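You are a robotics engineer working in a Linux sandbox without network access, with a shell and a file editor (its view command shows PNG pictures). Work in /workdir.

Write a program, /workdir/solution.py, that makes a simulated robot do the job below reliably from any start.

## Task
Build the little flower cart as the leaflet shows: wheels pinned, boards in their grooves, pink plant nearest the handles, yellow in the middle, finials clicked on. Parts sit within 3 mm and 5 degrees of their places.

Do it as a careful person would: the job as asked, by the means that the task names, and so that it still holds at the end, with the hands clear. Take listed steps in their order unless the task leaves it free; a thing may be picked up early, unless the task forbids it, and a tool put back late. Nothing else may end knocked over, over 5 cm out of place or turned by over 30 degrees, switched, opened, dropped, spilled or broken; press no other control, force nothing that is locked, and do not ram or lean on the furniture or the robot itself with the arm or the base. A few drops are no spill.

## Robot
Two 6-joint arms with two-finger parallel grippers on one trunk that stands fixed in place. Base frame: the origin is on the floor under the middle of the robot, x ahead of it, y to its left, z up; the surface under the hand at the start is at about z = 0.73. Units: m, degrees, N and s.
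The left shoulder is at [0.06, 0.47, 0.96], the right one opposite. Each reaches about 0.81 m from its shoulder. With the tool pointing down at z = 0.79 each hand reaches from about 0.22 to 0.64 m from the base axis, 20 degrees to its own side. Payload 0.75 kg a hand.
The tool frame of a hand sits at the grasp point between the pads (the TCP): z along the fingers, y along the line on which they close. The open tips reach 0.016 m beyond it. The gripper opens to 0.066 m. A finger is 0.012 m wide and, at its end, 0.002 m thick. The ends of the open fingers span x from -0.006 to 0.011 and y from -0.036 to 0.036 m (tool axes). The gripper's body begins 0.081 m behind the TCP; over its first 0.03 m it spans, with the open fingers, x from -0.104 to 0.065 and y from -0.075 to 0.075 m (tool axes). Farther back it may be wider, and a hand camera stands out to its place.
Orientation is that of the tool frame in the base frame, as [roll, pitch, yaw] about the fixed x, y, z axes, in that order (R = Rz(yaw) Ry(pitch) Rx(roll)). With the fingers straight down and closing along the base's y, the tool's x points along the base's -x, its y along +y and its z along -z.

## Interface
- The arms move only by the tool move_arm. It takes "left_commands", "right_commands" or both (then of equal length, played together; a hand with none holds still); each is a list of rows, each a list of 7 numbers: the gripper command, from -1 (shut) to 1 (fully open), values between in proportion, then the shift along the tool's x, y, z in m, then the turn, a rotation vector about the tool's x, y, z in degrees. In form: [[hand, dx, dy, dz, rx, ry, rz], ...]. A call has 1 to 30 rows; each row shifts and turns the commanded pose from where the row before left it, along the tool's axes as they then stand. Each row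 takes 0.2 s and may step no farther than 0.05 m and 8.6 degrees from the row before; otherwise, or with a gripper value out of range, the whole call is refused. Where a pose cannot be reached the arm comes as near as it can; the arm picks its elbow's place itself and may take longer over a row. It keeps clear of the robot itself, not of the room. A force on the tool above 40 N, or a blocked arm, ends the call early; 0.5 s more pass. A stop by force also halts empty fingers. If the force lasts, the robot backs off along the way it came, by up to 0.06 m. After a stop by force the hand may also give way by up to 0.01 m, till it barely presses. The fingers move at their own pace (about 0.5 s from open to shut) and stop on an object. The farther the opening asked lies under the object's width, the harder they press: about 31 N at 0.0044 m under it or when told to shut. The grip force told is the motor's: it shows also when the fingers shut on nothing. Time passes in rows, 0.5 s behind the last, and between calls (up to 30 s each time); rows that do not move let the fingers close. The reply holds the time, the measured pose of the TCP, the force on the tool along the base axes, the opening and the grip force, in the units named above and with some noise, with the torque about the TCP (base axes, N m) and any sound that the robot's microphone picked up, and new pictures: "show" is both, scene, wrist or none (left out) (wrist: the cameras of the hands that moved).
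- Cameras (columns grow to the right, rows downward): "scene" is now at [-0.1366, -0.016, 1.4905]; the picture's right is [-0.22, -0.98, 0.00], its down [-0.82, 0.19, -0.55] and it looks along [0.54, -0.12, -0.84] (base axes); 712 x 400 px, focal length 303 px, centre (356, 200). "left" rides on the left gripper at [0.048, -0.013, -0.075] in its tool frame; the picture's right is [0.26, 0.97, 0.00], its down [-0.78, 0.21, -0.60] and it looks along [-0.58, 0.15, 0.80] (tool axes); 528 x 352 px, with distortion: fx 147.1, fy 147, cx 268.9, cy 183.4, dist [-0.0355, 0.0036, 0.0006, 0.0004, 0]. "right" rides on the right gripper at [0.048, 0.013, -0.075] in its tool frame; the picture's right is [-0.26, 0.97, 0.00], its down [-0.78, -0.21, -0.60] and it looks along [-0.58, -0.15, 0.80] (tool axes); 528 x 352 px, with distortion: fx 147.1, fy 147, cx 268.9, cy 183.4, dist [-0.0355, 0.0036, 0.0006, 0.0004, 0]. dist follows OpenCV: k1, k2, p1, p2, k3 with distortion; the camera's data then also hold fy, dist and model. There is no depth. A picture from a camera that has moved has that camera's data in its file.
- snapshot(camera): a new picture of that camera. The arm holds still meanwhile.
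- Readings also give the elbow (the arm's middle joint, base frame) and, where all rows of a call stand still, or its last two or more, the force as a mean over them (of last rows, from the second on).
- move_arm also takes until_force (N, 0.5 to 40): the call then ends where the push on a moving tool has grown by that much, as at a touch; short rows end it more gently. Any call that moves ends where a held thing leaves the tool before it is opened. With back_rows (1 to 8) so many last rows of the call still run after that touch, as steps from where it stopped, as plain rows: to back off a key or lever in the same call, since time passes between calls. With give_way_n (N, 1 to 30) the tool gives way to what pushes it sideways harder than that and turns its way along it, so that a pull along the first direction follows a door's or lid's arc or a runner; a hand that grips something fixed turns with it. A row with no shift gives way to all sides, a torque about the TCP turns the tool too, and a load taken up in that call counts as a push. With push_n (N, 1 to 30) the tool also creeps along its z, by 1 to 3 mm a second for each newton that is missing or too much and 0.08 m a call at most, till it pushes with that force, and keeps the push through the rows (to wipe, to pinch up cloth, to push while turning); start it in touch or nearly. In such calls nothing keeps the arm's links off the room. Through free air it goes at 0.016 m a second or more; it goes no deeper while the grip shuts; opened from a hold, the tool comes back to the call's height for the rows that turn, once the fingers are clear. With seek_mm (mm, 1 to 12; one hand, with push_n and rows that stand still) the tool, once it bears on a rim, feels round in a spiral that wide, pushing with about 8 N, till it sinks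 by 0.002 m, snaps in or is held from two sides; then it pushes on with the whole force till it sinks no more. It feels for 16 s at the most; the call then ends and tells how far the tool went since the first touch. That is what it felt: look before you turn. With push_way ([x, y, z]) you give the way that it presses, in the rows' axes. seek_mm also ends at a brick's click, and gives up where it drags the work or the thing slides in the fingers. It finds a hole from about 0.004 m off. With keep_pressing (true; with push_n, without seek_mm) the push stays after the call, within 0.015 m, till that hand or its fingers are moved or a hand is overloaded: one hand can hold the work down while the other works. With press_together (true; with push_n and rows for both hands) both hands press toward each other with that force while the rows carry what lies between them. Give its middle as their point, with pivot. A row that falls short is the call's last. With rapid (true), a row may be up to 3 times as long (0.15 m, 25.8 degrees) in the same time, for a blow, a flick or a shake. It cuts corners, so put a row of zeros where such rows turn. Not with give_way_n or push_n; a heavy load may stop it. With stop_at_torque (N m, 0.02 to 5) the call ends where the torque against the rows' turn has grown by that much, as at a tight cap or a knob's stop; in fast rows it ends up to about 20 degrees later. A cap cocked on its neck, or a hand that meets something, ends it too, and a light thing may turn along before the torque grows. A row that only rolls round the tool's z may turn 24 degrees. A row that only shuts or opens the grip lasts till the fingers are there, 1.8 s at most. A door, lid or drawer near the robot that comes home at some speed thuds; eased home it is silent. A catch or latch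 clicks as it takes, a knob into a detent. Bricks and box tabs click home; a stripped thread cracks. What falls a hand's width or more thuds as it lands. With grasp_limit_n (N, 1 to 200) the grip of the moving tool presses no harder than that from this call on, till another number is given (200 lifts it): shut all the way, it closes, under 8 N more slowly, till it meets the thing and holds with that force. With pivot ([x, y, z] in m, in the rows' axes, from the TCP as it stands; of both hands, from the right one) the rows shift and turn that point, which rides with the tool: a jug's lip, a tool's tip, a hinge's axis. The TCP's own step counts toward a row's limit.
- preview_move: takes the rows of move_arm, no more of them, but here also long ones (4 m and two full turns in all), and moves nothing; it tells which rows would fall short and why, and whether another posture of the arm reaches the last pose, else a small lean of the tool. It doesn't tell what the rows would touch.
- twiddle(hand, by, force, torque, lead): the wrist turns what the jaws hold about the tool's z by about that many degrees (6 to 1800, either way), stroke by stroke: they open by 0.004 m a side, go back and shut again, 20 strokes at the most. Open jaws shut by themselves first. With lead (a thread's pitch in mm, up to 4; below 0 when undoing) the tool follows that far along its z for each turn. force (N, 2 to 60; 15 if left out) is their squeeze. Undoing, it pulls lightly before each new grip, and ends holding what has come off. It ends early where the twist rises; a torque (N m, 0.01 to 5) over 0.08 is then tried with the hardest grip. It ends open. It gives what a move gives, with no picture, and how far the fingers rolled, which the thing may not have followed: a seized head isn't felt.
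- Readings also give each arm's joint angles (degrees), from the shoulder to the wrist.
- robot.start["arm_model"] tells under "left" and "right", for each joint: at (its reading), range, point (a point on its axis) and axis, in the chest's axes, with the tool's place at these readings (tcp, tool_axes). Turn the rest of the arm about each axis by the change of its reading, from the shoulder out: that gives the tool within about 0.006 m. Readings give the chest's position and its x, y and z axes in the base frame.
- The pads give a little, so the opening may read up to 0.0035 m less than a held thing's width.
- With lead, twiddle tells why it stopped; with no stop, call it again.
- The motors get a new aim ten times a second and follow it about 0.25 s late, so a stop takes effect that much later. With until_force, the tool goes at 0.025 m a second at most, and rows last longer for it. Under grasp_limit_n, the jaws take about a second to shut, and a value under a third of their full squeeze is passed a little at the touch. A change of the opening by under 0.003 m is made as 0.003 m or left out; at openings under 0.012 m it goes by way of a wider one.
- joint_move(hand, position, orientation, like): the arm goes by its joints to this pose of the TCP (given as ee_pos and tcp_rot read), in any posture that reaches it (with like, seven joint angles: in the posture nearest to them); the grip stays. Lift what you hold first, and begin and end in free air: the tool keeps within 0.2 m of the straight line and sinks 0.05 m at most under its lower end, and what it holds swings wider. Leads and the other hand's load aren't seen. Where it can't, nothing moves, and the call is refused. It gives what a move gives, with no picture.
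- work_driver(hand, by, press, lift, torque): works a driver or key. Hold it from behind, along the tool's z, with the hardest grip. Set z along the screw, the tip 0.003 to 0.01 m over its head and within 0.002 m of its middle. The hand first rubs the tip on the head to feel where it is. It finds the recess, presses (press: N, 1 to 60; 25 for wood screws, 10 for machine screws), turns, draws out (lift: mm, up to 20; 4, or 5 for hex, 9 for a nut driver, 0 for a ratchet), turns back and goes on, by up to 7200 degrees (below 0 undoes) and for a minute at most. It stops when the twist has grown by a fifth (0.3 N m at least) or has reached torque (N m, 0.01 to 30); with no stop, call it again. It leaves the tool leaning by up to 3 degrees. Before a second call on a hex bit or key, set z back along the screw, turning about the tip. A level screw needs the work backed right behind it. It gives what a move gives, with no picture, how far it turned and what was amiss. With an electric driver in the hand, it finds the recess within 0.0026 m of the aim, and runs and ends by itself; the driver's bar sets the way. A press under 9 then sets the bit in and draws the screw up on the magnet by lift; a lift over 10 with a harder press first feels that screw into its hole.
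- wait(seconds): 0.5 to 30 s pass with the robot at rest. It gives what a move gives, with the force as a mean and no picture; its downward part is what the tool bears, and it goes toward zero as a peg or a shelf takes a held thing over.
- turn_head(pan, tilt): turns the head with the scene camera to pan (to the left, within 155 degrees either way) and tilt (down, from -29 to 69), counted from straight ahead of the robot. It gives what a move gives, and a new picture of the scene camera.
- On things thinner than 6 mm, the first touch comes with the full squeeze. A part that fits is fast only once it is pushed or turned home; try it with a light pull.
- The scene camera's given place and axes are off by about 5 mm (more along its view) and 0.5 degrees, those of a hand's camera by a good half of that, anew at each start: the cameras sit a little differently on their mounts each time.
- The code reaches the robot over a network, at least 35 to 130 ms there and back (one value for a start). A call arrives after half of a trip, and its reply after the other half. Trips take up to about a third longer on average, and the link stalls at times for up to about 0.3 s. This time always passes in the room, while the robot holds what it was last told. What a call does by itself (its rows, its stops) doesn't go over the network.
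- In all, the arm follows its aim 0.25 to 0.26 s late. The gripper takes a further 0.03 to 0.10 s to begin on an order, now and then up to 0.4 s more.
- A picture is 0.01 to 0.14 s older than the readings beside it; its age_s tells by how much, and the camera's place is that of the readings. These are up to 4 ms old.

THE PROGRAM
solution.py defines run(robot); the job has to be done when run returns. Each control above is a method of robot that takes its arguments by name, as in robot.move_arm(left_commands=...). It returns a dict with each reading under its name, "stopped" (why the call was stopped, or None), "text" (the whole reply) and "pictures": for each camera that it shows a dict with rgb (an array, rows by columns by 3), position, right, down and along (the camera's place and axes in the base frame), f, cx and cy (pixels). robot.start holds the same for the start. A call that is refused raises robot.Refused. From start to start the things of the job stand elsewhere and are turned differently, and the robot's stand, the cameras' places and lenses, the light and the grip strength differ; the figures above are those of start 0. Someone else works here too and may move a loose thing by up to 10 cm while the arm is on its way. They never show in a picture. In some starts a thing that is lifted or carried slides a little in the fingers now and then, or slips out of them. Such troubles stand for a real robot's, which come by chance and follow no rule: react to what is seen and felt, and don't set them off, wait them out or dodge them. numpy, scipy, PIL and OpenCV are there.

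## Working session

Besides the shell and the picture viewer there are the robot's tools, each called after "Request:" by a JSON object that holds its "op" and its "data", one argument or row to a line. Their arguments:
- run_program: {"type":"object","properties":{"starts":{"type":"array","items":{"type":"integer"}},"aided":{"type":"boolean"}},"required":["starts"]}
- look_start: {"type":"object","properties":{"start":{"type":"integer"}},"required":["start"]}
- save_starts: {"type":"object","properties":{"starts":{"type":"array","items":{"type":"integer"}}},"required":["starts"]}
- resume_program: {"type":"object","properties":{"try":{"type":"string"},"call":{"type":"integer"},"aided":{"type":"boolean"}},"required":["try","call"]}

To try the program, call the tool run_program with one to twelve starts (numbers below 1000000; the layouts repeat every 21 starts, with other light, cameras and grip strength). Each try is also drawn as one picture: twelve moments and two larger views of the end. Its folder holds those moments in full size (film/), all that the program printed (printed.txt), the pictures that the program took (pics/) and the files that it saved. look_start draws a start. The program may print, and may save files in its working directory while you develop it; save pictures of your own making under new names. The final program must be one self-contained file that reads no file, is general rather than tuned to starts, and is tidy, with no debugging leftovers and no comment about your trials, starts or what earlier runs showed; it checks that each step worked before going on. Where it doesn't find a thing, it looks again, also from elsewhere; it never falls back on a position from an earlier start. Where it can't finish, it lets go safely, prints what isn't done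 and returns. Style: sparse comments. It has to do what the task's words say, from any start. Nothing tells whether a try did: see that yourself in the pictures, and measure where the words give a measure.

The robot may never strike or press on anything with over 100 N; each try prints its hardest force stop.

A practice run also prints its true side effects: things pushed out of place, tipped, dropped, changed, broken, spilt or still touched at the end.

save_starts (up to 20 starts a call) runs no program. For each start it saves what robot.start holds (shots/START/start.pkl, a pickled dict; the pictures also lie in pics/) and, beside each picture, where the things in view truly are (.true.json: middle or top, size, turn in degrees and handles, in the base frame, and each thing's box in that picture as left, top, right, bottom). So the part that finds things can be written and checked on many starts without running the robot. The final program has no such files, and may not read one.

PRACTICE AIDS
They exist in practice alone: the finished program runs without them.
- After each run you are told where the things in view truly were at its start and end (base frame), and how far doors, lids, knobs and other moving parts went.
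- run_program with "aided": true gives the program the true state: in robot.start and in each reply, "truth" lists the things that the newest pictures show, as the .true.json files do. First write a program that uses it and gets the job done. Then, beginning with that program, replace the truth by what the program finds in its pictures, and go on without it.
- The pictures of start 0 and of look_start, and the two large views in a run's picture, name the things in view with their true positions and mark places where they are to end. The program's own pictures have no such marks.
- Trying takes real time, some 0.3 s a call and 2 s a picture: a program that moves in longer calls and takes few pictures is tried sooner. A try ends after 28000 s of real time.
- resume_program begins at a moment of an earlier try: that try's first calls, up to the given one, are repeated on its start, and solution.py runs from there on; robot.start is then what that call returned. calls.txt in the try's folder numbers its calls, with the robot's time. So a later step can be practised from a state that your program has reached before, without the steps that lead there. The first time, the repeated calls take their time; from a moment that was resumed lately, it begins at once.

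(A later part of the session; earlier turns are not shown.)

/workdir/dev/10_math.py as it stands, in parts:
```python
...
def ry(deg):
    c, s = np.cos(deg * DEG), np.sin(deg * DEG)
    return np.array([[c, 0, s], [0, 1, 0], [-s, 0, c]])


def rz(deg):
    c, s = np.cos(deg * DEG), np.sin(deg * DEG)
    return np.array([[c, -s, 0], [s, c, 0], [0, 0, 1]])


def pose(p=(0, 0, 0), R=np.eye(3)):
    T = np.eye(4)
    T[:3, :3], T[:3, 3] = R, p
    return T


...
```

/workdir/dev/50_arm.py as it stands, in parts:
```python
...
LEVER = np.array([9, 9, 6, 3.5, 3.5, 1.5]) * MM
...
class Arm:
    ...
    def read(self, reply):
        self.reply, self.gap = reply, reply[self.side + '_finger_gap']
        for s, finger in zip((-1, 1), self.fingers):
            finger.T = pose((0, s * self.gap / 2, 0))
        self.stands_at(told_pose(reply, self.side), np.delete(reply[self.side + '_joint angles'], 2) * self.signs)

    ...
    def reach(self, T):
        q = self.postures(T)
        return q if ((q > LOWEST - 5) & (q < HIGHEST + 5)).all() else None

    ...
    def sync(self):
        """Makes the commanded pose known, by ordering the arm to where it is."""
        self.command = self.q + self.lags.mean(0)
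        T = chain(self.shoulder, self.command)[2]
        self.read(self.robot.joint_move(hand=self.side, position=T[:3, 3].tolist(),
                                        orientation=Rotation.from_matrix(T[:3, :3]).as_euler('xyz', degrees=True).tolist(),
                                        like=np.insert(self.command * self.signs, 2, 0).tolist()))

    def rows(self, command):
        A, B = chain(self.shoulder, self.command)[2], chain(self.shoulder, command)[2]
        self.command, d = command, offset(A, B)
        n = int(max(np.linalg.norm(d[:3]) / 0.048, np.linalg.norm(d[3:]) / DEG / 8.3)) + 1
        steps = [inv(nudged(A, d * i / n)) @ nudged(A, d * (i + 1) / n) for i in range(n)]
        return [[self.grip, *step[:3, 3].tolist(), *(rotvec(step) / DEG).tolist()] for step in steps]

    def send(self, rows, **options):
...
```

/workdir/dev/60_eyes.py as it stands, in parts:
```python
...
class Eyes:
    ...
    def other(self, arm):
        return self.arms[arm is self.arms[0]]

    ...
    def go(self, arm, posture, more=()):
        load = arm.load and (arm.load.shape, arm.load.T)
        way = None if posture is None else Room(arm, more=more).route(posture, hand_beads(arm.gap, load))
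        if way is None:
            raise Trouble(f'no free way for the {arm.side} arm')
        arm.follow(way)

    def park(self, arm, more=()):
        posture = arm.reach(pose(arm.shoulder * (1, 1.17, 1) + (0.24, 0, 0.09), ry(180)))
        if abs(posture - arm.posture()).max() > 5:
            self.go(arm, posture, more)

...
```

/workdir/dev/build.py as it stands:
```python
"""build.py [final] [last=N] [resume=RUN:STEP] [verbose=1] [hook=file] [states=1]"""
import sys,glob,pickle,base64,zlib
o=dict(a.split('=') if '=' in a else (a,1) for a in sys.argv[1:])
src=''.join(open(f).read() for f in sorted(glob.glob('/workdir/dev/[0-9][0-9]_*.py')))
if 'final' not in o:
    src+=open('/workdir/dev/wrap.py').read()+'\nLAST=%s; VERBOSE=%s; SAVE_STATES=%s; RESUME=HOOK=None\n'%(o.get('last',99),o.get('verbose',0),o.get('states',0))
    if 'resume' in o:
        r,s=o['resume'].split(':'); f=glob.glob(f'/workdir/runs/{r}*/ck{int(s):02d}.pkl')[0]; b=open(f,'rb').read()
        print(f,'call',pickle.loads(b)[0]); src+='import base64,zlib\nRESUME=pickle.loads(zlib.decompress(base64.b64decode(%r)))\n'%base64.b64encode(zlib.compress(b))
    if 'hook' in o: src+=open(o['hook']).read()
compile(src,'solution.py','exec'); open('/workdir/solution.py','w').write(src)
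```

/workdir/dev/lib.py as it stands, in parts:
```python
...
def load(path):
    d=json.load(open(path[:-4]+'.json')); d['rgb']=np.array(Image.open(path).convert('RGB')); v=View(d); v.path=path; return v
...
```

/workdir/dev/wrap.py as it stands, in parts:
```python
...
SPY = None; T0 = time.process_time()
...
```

Request:
{"op": "run_program", "data": {
  "starts": [0],
  "aided": true
}}

```text
start 0: the program ran to its end; ended at 130 s after 56 calls; force stops 0; side effects: none; picture: runs/012_start0/film.png
truly, at the start (base frame, m): cart chassis middle [0.443, 0.021, 0.777], turned 89.0 degrees; side board middle [0.423, 0.309, 0.755], turned -87.0 degrees; side board middle [0.473, 0.312, 0.755], turned -87.0 degrees; tail board middle [0.522, 0.315, 0.755], turned -87.0 degrees; cart wheel middle [0.552, -0.227, 0.782], turned -88.0 degrees; canopy pole middle [0.557, -0.336, 0.813], turned -88.0 degrees; cart wheel middle [0.612, -0.224, 0.782], turned -88.0 degrees; canopy pole middle [0.617, -0.334, 0.813], turned -88.0 degrees; striped canopy middle [0.625, 0.213, 0.754], turned -93.0 degrees; pink potted plant middle [0.468, -0.198, 0.766], turned -85.0 degrees; yellow potted plant middle [0.321, -0.331, 0.766], turned -66.0 degrees; purple potted plant middle [0.361, -0.244, 0.766], turned 62.0 degrees; ball finial middle [0.597, 0.479, 0.739], turned -61.0 degrees; ball finial middle [0.607, 0.045, 0.739], turned 159.0 degrees; board rack middle [0.473, 0.312, 0.739], turned -87.0 degrees; wheel rack middle [0.584, -0.27, 0.743], turned -88.0 degrees
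truly, at the end (base frame, m): cart chassis middle [0.346, -0.026, 0.777], turned 89.0 degrees; side board middle [0.423, 0.309, 0.755], turned -87.0 degrees; side board middle [0.473, 0.312, 0.755], turned -87.0 degrees; cart wheel middle [0.552, -0.227, 0.782], turned -88.0 degrees; canopy pole middle [0.557, -0.336, 0.813], turned -88.0 degrees; cart wheel middle [0.612, -0.224, 0.782], turned -88.0 degrees; canopy pole middle [0.617, -0.334, 0.813], turned -88.0 degrees; striped canopy middle [0.625, 0.213, 0.754], turned -93.0 degrees; pink potted plant middle [0.468, -0.198, 0.766], turned -85.0 degrees; yellow potted plant middle [0.321, -0.331, 0.766], turned -66.0 degrees; purple potted plant middle [0.361, -0.244, 0.766], turned 62.0 degrees; ball finial middle [0.607, 0.045, 0.739], turned 159.0 degrees; board rack middle [0.473, 0.312, 0.739], turned -87.0 degrees; flower dish middle [0.475, -0.55, 0.738], turned -90.0 degrees; wheel rack middle [0.584, -0.27, 0.743], turned -88.0 degrees; column sleeve middle [0.545, -0.435, 0.757], turned -90.0 degrees
ended at step 2
```

```bash
cd /workdir; cut -c1-230 runs/012_start0/log.txt; ls runs/012_start0
```

```text
#0 0s STEP 0 cpu 0
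#7 18s find wheel rack [588.6 -272.6 730.0 | 0.0 -0.0 -87.4]
#7 18s find board rack [471.6 310.6 730.0 | 0.0 -0.0 -86.0]
#7 18s find canopy [624.0 213.2 730.0 | -0.0 -0.0 87.2]
#7 18s find chassis [443.0 40.1 730.0 | -0.0 0.0 89.8]
#7 18s find pink plant [471.0 -200.2 730.0 | -0.0 0.0 -0.0]
#7 18s find yellow plant [323.9 -334.8 730.0 | 0.0 -0.0 0.0]
#7 18s find purple plant [363.1 -246.8 730.0 | 0.0 -0.0 0.0]
#7 18s find finial [605.8 44.3 738.6 | 0.0 81.0 175.3]
#7 18s find finial [594.2 476.2 738.6 | -0.0 81.0 102.9]
  @7 scene: wheel 0.93/61~2.3 (wheel 0.68) board 0.90/63~0.7 (board 0.59) canopy 0.97/207~3.2 (canopy 0.68) chassi 0.86/228~0.6 (chassi 0.73) pink 0.89/15~0.4 (pink 0.62) yellow 0.83/18~1.7 (yellow 0.56) purple 0.86/18~0.6 (purple
  @11 left: finger 0.97/70 finger 0.90/55 chassi 0.80/381~3.8 canopy 0.97/318~0.7 board 0.86/35~0.3 finial 0.60/17~0.4 finial 0.92/17~0.2 tail 0.61/23~0.2
  @14 left: finger 0.95/67 finger 1.00/58 canopy 0.99/262~2.5 board 1.00/123~1.0 chassi 0.71/74~0.6 finial 0.88/20~1.3 side 0.71/122~0.1 side 0.75/118~0.1 tail 0.54/56~0.1
  @17 left: finger 0.91/69 finger 1.00/58 board 0.99/116~0.4 canopy 1.00/69~0.4 finial 0.94/18~0.1 side 0.66/113~0.1 side 0.77/173~0.1 tail 0.66/64~0.2
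  @22 right: finger 0.89/52 finger 0.90/64 chassi 0.81/439~20.7 canopy 0.99/336~3.8 wheel 0.86/36~0.9 board 0.78/30~0.2 yellow 0.81/26~1.1 purple 0.85/29~0.2 finial 0.79/15~0.0 wheel 0.63/25~0.5 wheel 0.72/49~0.2 pole 0.86/34~0.2 
  @25 right: finger 0.98/53 finger 0.90/63 chassi 0.73/272~3.1 canopy 0.90/168~0.3 wheel 0.95/71~1.1 board 0.99/19~0.2 pink 0.87/25~1.3 yellow 0.77/53~1.0 purple 0.85/29~0.1 finial 0.87/18~0.4 finial 0.91/18~0.2 wheel 0.83/48~0.2 
  @28 right: finger 0.85/52 finger 0.88/66 chassi 0.79/256~0.9 canopy 0.89/182~0.1 wheel 0.99/124~0.7 board 0.95/19~0.1 pink 0.82/35~0.5 finial 0.71/18~0.2 finial 0.98/17~0.0 wheel 0.77/65~0.1 pole 0.90/32~0.0 linch 0.84/16~0.1 wh
#28 83s STEP 1 cpu 17
#28 83s TAKE chassis left cost 0.1 g21 skew 0 [446.2 45.6 730.0 | -0.0 -0.0 89.9] tilt 0 0
#36 109s glide l miss [-0.6,-1.8,3.9] F [2, -2, 2]
#37 110s glide l miss [-0.4,-2.,4.] F [3, -3, -1]
#38 110s glide l miss [0.2,-2.6,2.9] F [0, 0, -3]
#39 111s glide l miss [-1.9,1.1,-1.1] F [1, 0, -2]
  @35 left: finger 0.98/62 finger 0.81/61 chassi 0.78/818~0.8 canopy 0.97/78~0.5 (chassi 0.63)
#42 114s glide l miss [-1.4,1.,-0.8] F [2, -2, 4]
#43 115s glide l miss [0.4,-1.2,2.1] F [-6, 4, 2]
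#44 116s glide l miss [0.9,-1.2,2.8] F [3, -2, -3]
#45 116s glide l miss [0.7,-0.9,2.6] F [3, -2, -3]
#46 118s gap 17.8
#47 118s glide l miss [0.3,-0.3,2.] F [-2, 2, -6]
#48 122s glide l miss [-2.1,-1.9,5.3] F [9, -13, -5]
  @41 left: finger 0.97/65 finger 0.85/64 chassi 0.84/718~0.1 canopy 0.93/82~0.3 (chassi 0.64)
#51 124s glide l miss [1.8,-1.7,4.8] F [0, -1, -8]
#52 125s glide l miss [-0.6,1.6,-1.] F [-6, 9, 2]
#54 129s glide l miss [-0.1,1.,0.4] F [1, -2, -6]
  @50 left: board 0.97/48~0.1 canopy 0.71/20~0.0 chassi 0.81/644~0.7
  @56 left: finger 0.97/61 finger 0.86/63 chassi 0.82/787~0.9 board 0.91/63~0.1 chassi 0.82/787~0.0
#56 130s END 2
calls.txt
ck00.pkl
ck01.pkl
ck02.pkl
film
film.png
log.txt
o0007.jpg
o0011.jpg
o0014.jpg
o0017.jpg
o0022.jpg
o0025.jpg
o0028.jpg
o0035.jpg
o0041.jpg
o0050.jpg
o0056.jpg
pics
printed.txt
solution.py
```

```bash
cd /workdir; cat > dev/ov.py <<'E'
"""ov.py RUN n1 n2 ... [crop=x0,y0,x1,y1] [scale=s] [raw=1] -> pics/a.png"""
import sys,glob,numpy as np
from PIL import Image, ImageDraw
o=dict(a.split('=') for a in sys.argv[2:] if '=' in a); d=glob.glob('/workdir/runs/%s*'%sys.argv[1])[0]; ims=[]
for n in [a for a in sys.argv[2:] if '=' not in a]:
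    if 'raw' in o:
        f=glob.glob(d+'/pics/%03d_*.png'%int(n))[0]; im=Image.open(f).convert('RGB'); im=im.resize((im.width*2,im.height*2),Image.BICUBIC)
        if 'scene' not in f: im=im.rotate(180)
    else: im=Image.open(d+'/o%04d.jpg'%int(n))
    if 'crop' in o: im=im.crop(tuple(map(int,o['crop'].split(','))))
    s=float(o.get('scale',1)); im=im.resize((int(im.width*s),int(im.height*s)),Image.BICUBIC); ImageDraw.Draw(im).text((4,4),n,fill=(255,255,0)); ims.append(im)
c=int(o.get('cols',2)); w,h=max(i.width for i in ims),max(i.height for i in ims); S=Image.new('RGB',(w*min(c,len(ims)),h*((len(ims)+c-1)//c)))
for k,i in enumerate(ims): S.paste(i,(k%c*w,k//c*h))
S.save('/workdir/pics/a.png')
E
python dev/ov.py 012 22 28 41 56 scale=0.8; grep -o "(linch[^)]*)" runs/012_start0/log.txt
```

```text
(linch 0.39)
(linch 0.45)
```

View /workdir/pics/a.png

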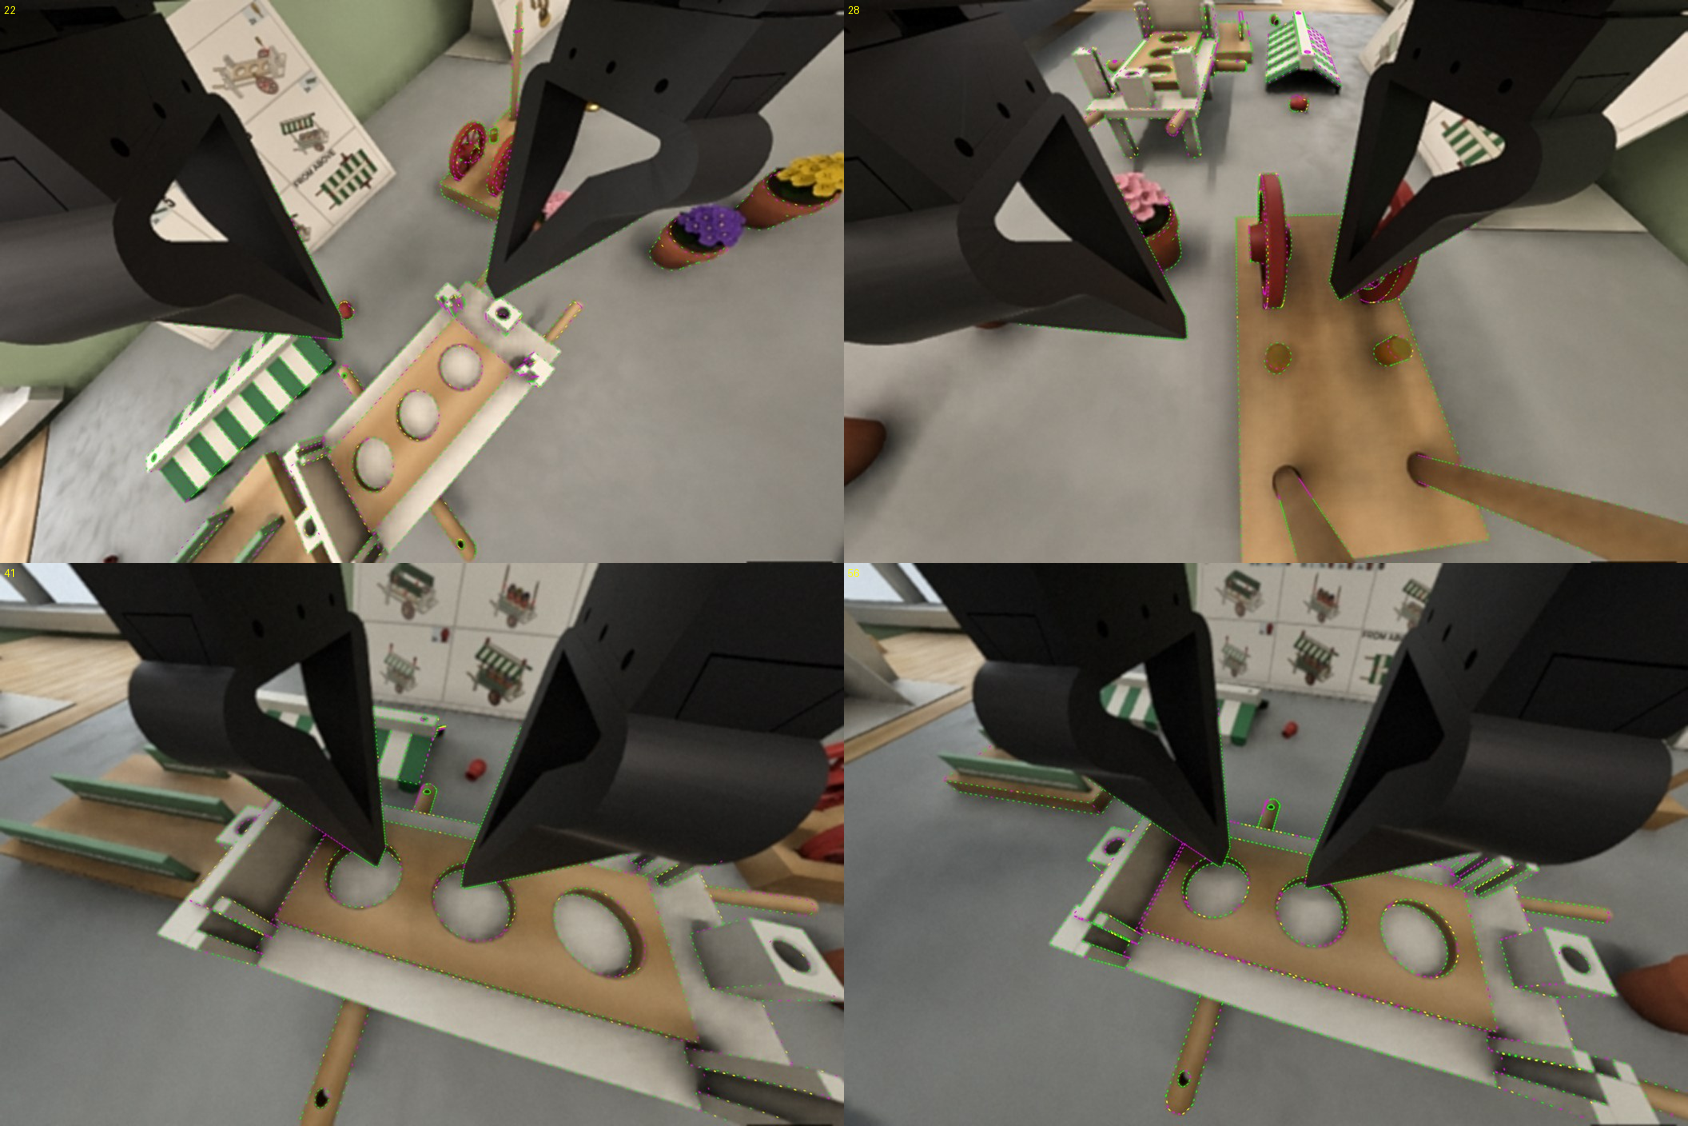

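```bash
cd /workdir; cat > /tmp/h.py <<'E'
def HOOK(job):
    rng=np.random.default_rng(0); D=[]
    for arm,p in zip(job.arms,((0.36,0.03,0.90),(0.40,-0.06,0.90))):
        job.park(job.other(arm)); job.go(arm,arm.reach(pose(p,rz(-50 if arm.side=='left' else 50)@ry(165)))); arm.sync()
        home=arm.q.copy(); neutral=np.array([0,-0.45,0,0,0,0]); band=np.array([0.25,0.85,0.6,0.5,0.5,0.5])
        def do(tag,cmds,**k):
            q0,c0,t0=arm.q.copy(),arm.command.copy(),SPY.t; rows=[]
            for c in cmds: rows+=arm.rows(c)
            r=arm.send(rows); D.append(dict(side=arm.side,tag=tag,q0=q0,c0=c0,cmds=np.array(cmds),q=arm.q.copy(),t0=t0,t=SPY.t,qr=np.delete(r[arm.side+'_joint angles'],2)*arm.signs,**k))
        for i in range(70):
            s=np.where(rng.random(6)<0.5+np.clip((home-arm.q)/3,-0.5,0.5),1,-1); L=rng.choice([0.001,0.002,0.004,0.008,0.016]); n=rng.choice([1,2,4])
            d=s*L/LEVER*rng.uniform(0.5,1,6)*(1,1,1,0.6,0.6,0.3); q=arm.q.copy()
            do('ramp',[q+neutral+s*band+d*(k+1)/n for k in range(n)],s=s,d=d,n=n)
            if i%3==0: do('hold',[arm.command]*5,s=s)
            do('relax',[arm.q+neutral],s=s)
            if i%3==1: do('rest',[arm.command]*10,s=s)
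        for i in range(70):
            s=np.where(rng.random(6)<0.5+np.clip((home-arm.q)/3,-0.5,0.5),1,-1); A=rng.uniform(0.6,2.4,6); q=arm.q.copy(); n=rng.choice([1,2])
            do('pulse',[q+neutral+s*band*A]*n+[q+neutral],s=s,A=A*band,n=n)
    pickle.dump(D,open('servo.pkl','wb'))
E
python dev/build.py resume=012:2 last=1 hook=/tmp/h.py
```

```text
/workdir/runs/012_start0/ck02.pkl call 56
```

Request:
{"op": "resume_program", "data": {
  "try": "012_start0",
  "call": 56,
  "aided": true
}}

```text
start 0: the program ran to its end; ended at 768 s after 521 calls; force stops 0; side effects: none; picture: runs/013_start0/film.png
truly, at the start (base frame, m): cart chassis middle [0.443, 0.021, 0.777], turned 89.0 degrees; side board middle [0.423, 0.309, 0.755], turned -87.0 degrees; side board middle [0.473, 0.312, 0.755], turned -87.0 degrees; tail board middle [0.522, 0.315, 0.755], turned -87.0 degrees; cart wheel middle [0.552, -0.227, 0.782], turned -88.0 degrees; canopy pole middle [0.557, -0.336, 0.813], turned -88.0 degrees; cart wheel middle [0.612, -0.224, 0.782], turned -88.0 degrees; canopy pole middle [0.617, -0.334, 0.813], turned -88.0 degrees; striped canopy middle [0.625, 0.213, 0.754], turned -93.0 degrees; pink potted plant middle [0.468, -0.198, 0.766], turned -85.0 degrees; yellow potted plant middle [0.321, -0.331, 0.766], turned -66.0 degrees; purple potted plant middle [0.361, -0.244, 0.766], turned 62.0 degrees; ball finial middle [0.597, 0.479, 0.739], turned -61.0 degrees; ball finial middle [0.607, 0.045, 0.739], turned 159.0 degrees; board rack middle [0.473, 0.312, 0.739], turned -87.0 degrees; wheel rack middle [0.584, -0.27, 0.743], turned -88.0 degrees
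truly, at the end (base frame, m): cart chassis middle [0.346, 0.005, 0.777], turned 92.0 degrees; side board middle [0.423, 0.309, 0.755], turned -87.0 degrees; side board middle [0.473, 0.312, 0.755], turned -87.0 degrees; tail board middle [0.522, 0.315, 0.755], turned -87.0 degrees; cart wheel middle [0.552, -0.227, 0.782], turned -88.0 degrees; canopy pole middle [0.557, -0.336, 0.813], turned -88.0 degrees; cart wheel middle [0.612, -0.224, 0.782], turned -88.0 degrees; canopy pole middle [0.617, -0.334, 0.813], turned -88.0 degrees; striped canopy middle [0.625, 0.213, 0.754], turned -93.0 degrees; pink potted plant middle [0.468, -0.198, 0.766], turned -85.0 degrees; yellow potted plant middle [0.321, -0.331, 0.766], turned -66.0 degrees; purple potted plant middle [0.361, -0.244, 0.766], turned 62.0 degrees; ball finial middle [0.597, 0.479, 0.739], turned -61.0 degrees; ball finial middle [0.607, 0.045, 0.739], turned 159.0 degrees; wheel rack middle [0.584, -0.27, 0.743], turned -88.0 degrees; leaflet middle [0.422, 0.791, 0.863], turned -180.0 degrees
ended at step 2
```

```bash
cd /workdir; cat > /tmp/a.py <<'E'
import pickle,numpy as np
np.set_printoptions(precision=2,suppress=True,linewidth=200)
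D=pickle.load(open('runs/013_start0/servo.pkl','rb'))
for side in ('left','right'):
    E=[d for d in D if d['side']==side]; print(side,'range',np.min([d['q'] for d in E],0),np.max([d['q'] for d in E],0), 'q-qr',np.std([d['q']-d['qr'] for d in E],0))
    for j in range(6):
        line='j%d '%j
        for s in (-1,1):
            R=[d for d in E if d['tag']=='ramp' and d['s'][j]==s]; lag=np.array([d['cmds'][-1][j]-d['q'][j] for d in R]); mv=np.array([abs(d['q'][j]-d['q0'][j]) for d in R])
            line+='| s%+d lag small %.2f±%.2f big %.2f±%.2f '%(s,lag[mv<0.3].mean(),lag[mv<0.3].std(),lag[mv>=0.3].mean(),lag[mv>=0.3].std())
            for tag in ('hold','relax','rest'):
                x=np.array([d['q'][j]-d['q0'][j] for d in E if d['tag']==tag and d['s'][j]==s]); line+='%s %.2f±%.2f '%(tag,x.mean(),x.std())
        print(line)
E
python /tmp/a.py; head -20 runs/013_start0/log.txt
```

```text
left range [-58.72  29.23  78.71  -0.56  51.57 -12.26] [-55.28  32.01  93.27   5.08  57.93  -6.25] q-qr [0.03 0.04 0.06 0.05 0.06 0.05]
j0 | s-1 lag small -0.20±0.07 big -0.10±0.11 hold -0.01±0.02 relax 0.01±0.02 rest -0.00±0.02 | s+1 lag small 0.20±0.08 big 0.13±0.09 hold 0.03±0.03 relax 0.01±0.03 rest -0.01±0.03 
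j1 | s-1 lag small -1.57±0.19 big -2.06±0.17 hold -0.03±0.03 relax 0.01±0.05 rest 0.03±0.04 | s+1 lag small nan±nan big -0.36±0.12 hold 0.03±0.02 relax 0.04±0.05 rest 0.08±0.04 
j2 | s-1 lag small -0.86±0.18 big -0.80±0.27 hold -0.06±0.08 relax 0.22±0.19 rest 0.08±0.11 | s+1 lag small nan±nan big -0.07±0.27 hold 0.10±0.09 relax 0.27±0.21 rest 0.09±0.03 
j3 | s-1 lag small -0.46±0.01 big -0.13±0.17 hold -0.03±0.05 relax -0.07±0.13 rest 0.03±0.05 | s+1 lag small 0.50±0.05 big 0.20±0.14 hold 0.03±0.09 relax -0.07±0.12 rest -0.01±0.08 
j4 | s-1 lag small -0.49±0.08 big -0.28±0.22 hold -0.09±0.14 relax -0.09±0.14 rest 0.08±0.06 | s+1 lag small 0.52±0.00 big 0.18±0.22 hold -0.00±0.07 relax -0.03±0.12 rest -0.06±0.08 
j5 | s-1 lag small -0.54±0.13 big -0.11±0.17 hold 0.01±0.07 relax -0.02±0.11 rest 0.00±0.05 | s+1 lag small 0.44±0.00 big 0.20±0.19 hold 0.01±0.05 relax 0.06±0.10 rest -0.03±0.08 
right range [48.97 29.85 80.   -5.45 55.41 -7.19] [53.16 32.15 98.95 -0.54 60.93  0.35] q-qr [0.03 0.04 0.05 0.05 0.06 0.05]
j0 | s-1 lag small -0.23±0.10 big -0.21±0.11 hold -0.01±0.02 relax -0.01±0.03 rest 0.00±0.01 | s+1 lag small 0.14±0.05 big 0.04±0.11 hold 0.02±0.03 relax -0.00±0.02 rest 0.01±0.02 
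j1 | s-1 lag small -1.65±0.25 big -1.91±0.04 hold -0.06±0.05 relax -0.04±0.03 rest 0.03±0.04 | s+1 lag small nan±nan big -0.21±0.12 hold 0.04±0.02 relax 0.03±0.08 rest -0.00±0.03 
j2 | s-1 lag small -0.75±0.16 big -0.74±0.26 hold -0.05±0.09 relax 0.43±0.19 rest 0.06±0.07 | s+1 lag small nan±nan big -0.15±0.26 hold 0.05±0.04 relax 0.27±0.07 rest 0.03±0.00 
j3 | s-1 lag small nan±nan big -0.05±0.14 hold -0.06±0.06 relax -0.04±0.08 rest -0.02±0.03 | s+1 lag small 0.31±0.00 big 0.21±0.16 hold 0.05±0.11 relax -0.01±0.05 rest -0.02±0.04 
j4 | s-1 lag small -0.42±0.06 big -0.23±0.19 hold -0.04±0.13 relax -0.22±0.16 rest -0.01±0.10 | s+1 lag small 0.50±0.00 big 0.08±0.23 hold 0.05±0.09 relax -0.14±0.15 rest -0.01±0.06 
j5 | s-1 lag small -0.46±0.08 big -0.26±0.20 hold -0.01±0.06 relax 0.01±0.10 rest -0.01±0.07 | s+1 lag small 0.41±0.04 big 0.07±0.20 hold 0.02±0.07 relax 0.05±0.09 rest 0.02±0.01 
#577 768s END 2/tmp/a.py:10: RuntimeWarning: Mean of empty slice.
  line+='| s%+d lag small %.2f±%.2f big %.2f±%.2f '%(s,lag[mv<0.3].mean(),lag[mv<0.3].std(),lag[mv>=0.3].mean(),lag[mv>=0.3].std())
numpy/_core/_methods.py:144: RuntimeWarning: invalid value encountered in scalar divide
  ret = ret.dtype.type(ret / rcount)
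numpy/_core/_methods.py:222: RuntimeWarning: Degrees of freedom <= 0 for slice
  ret = _var(a, axis=axis, dtype=dtype, out=out, ddof=ddof,
numpy/_core/_methods.py:180: RuntimeWarning: invalid value encountered in divide
  arrmean = um.true_divide(arrmean, div, out=arrmean,
numpy/_core/_methods.py:214: RuntimeWarning: invalid value encountered in scalar divide
  ret = ret.dtype.type(ret / rcount)
```

View /workdir/runs/013_start0/film.png

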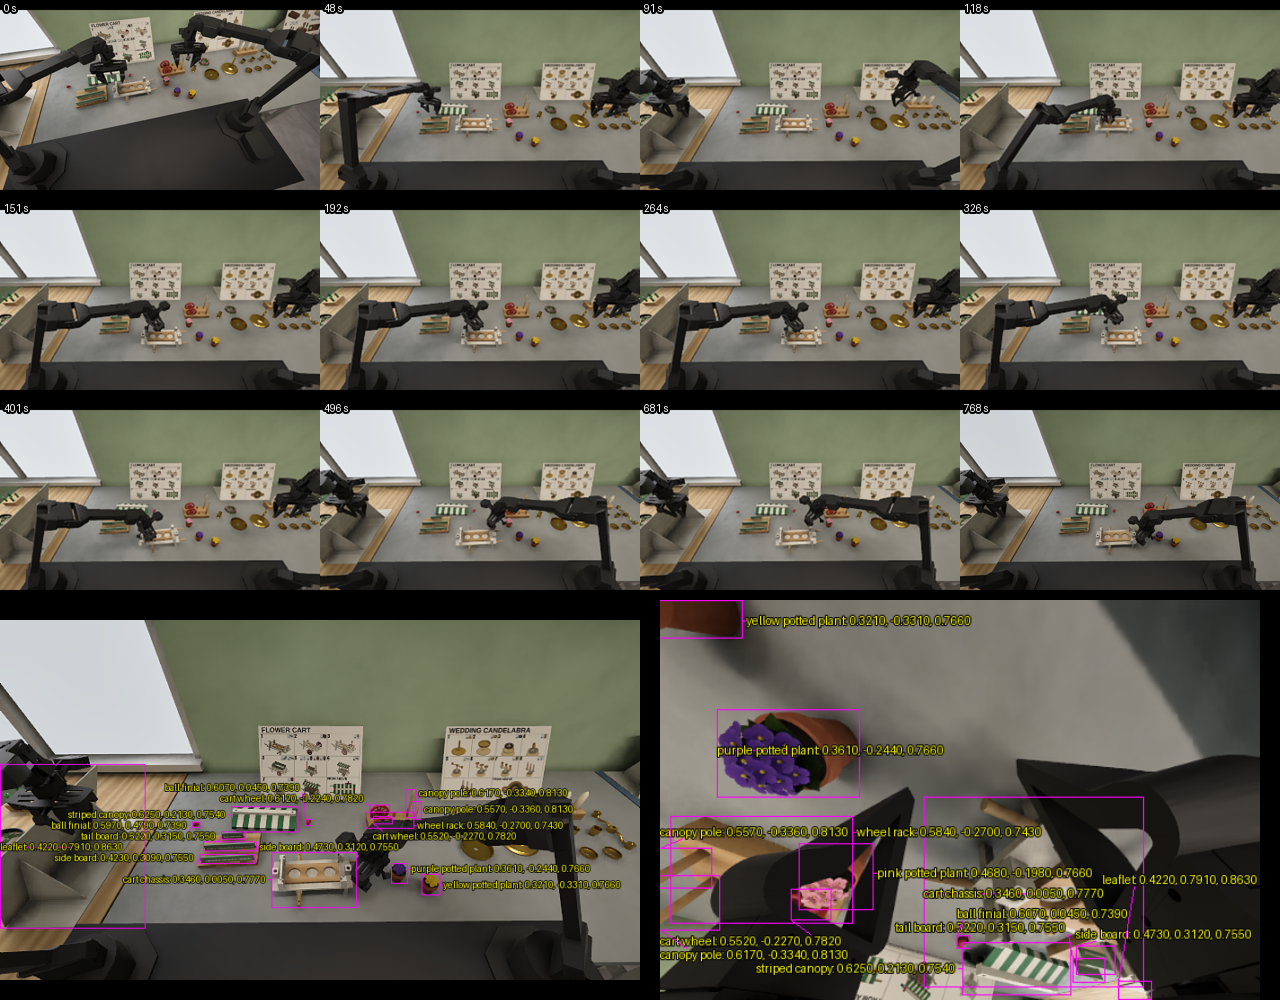

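```bash
cd /workdir; cat > dev/plot.py <<'E'
import numpy as np, cv2
COL=[(200,0,0),(0,140,0),(0,0,220),(200,120,0),(160,0,160),(0,150,150),(0,0,0)]
def plot(series,title='',W=420,H=320,xl=None,yl=None,lines=False):
    im=np.full((H,W,3),255,np.uint8); P=np.concatenate([np.c_[x,y] for x,y in series if len(x)])
    lo,hi=np.nanmin(P,0),np.nanmax(P,0)
    if xl: lo[0],hi[0]=xl
    if yl: lo[1],hi[1]=yl
    f=lambda p:((p-lo)/(hi-lo+1e-12)*(W-50,-(H-40))+(40,H-20)).astype(int)
    for a in (0,1):
        st=10**np.floor(np.log10((hi[a]-lo[a]+1e-9)/2)); st*=2 if (hi[a]-lo[a])/st>10 else 1
        for v in np.arange(np.ceil(lo[a]/st)*st,hi[a]+1e-9,st):
            p,q=lo.copy(),hi.copy(); p[a]=q[a]=v; cv2.line(im,tuple(map(int,f(p))),tuple(map(int,f(q))),(150,)*3 if abs(v)<1e-9 else (228,)*3,1)
            cv2.putText(im,'%g'%round(v,4),tuple(map(int,f(p)+((-8,14),(-36,4))[a])),0,0.36,(0,0,0),1,cv2.LINE_AA)
    for k,(x,y) in enumerate(series):
        pts=f(np.c_[x,y]) if len(x) else []
        for p in pts: cv2.circle(im,tuple(map(int,p)),2,COL[k%7],-1,cv2.LINE_AA)
        if lines and len(x): cv2.polylines(im,[pts.astype(np.int32)],False,COL[k%7],1,cv2.LINE_AA)
    cv2.putText(im,title,(44,14),0,0.45,(0,0,0),1,cv2.LINE_AA); return im
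def grid(ims,c,out='/workdir/pics/a.png'):
    ims=ims+[ims[0]*0+255]*(-len(ims)%c); cv2.imwrite(out,np.vstack([np.hstack(ims[i:i+c]) for i in range(0,len(ims),c)])[...,::-1])
E
cat > /tmp/a.py <<'E'
import pickle; exec(open('dev/plot.py').read())
D=pickle.load(open('runs/013_start0/servo.pkl','rb')); ims=[]
for j in range(5):
    ims.append(plot([([d['cmds'][-1][j]-d['q0'][j] for d in R],[d['cmds'][-1][j]-d['q'][j] for d in R]) for side in ('left','right') for n in ((1,),(2,4)) for R in [[d for d in D if d['side']==side and d['tag']=='ramp' and d['n'] in n]]],'j%d lag vs cmd-q0'%j,380))
for j in range(5):
    ims.append(plot([([d['cmds'][0][j]-d['q0'][j] for d in R],[d['q'][j]-d['q0'][j] for d in R]) for side in ('left','right') for n in (1,2) for R in [[d for d in D if d['side']==side and d['tag']=='pulse' and d['n']==n]]],'j%d pulse move'%j,380))
grid(ims,5)
E
python /tmp/a.py
```

```text
(no output)
```

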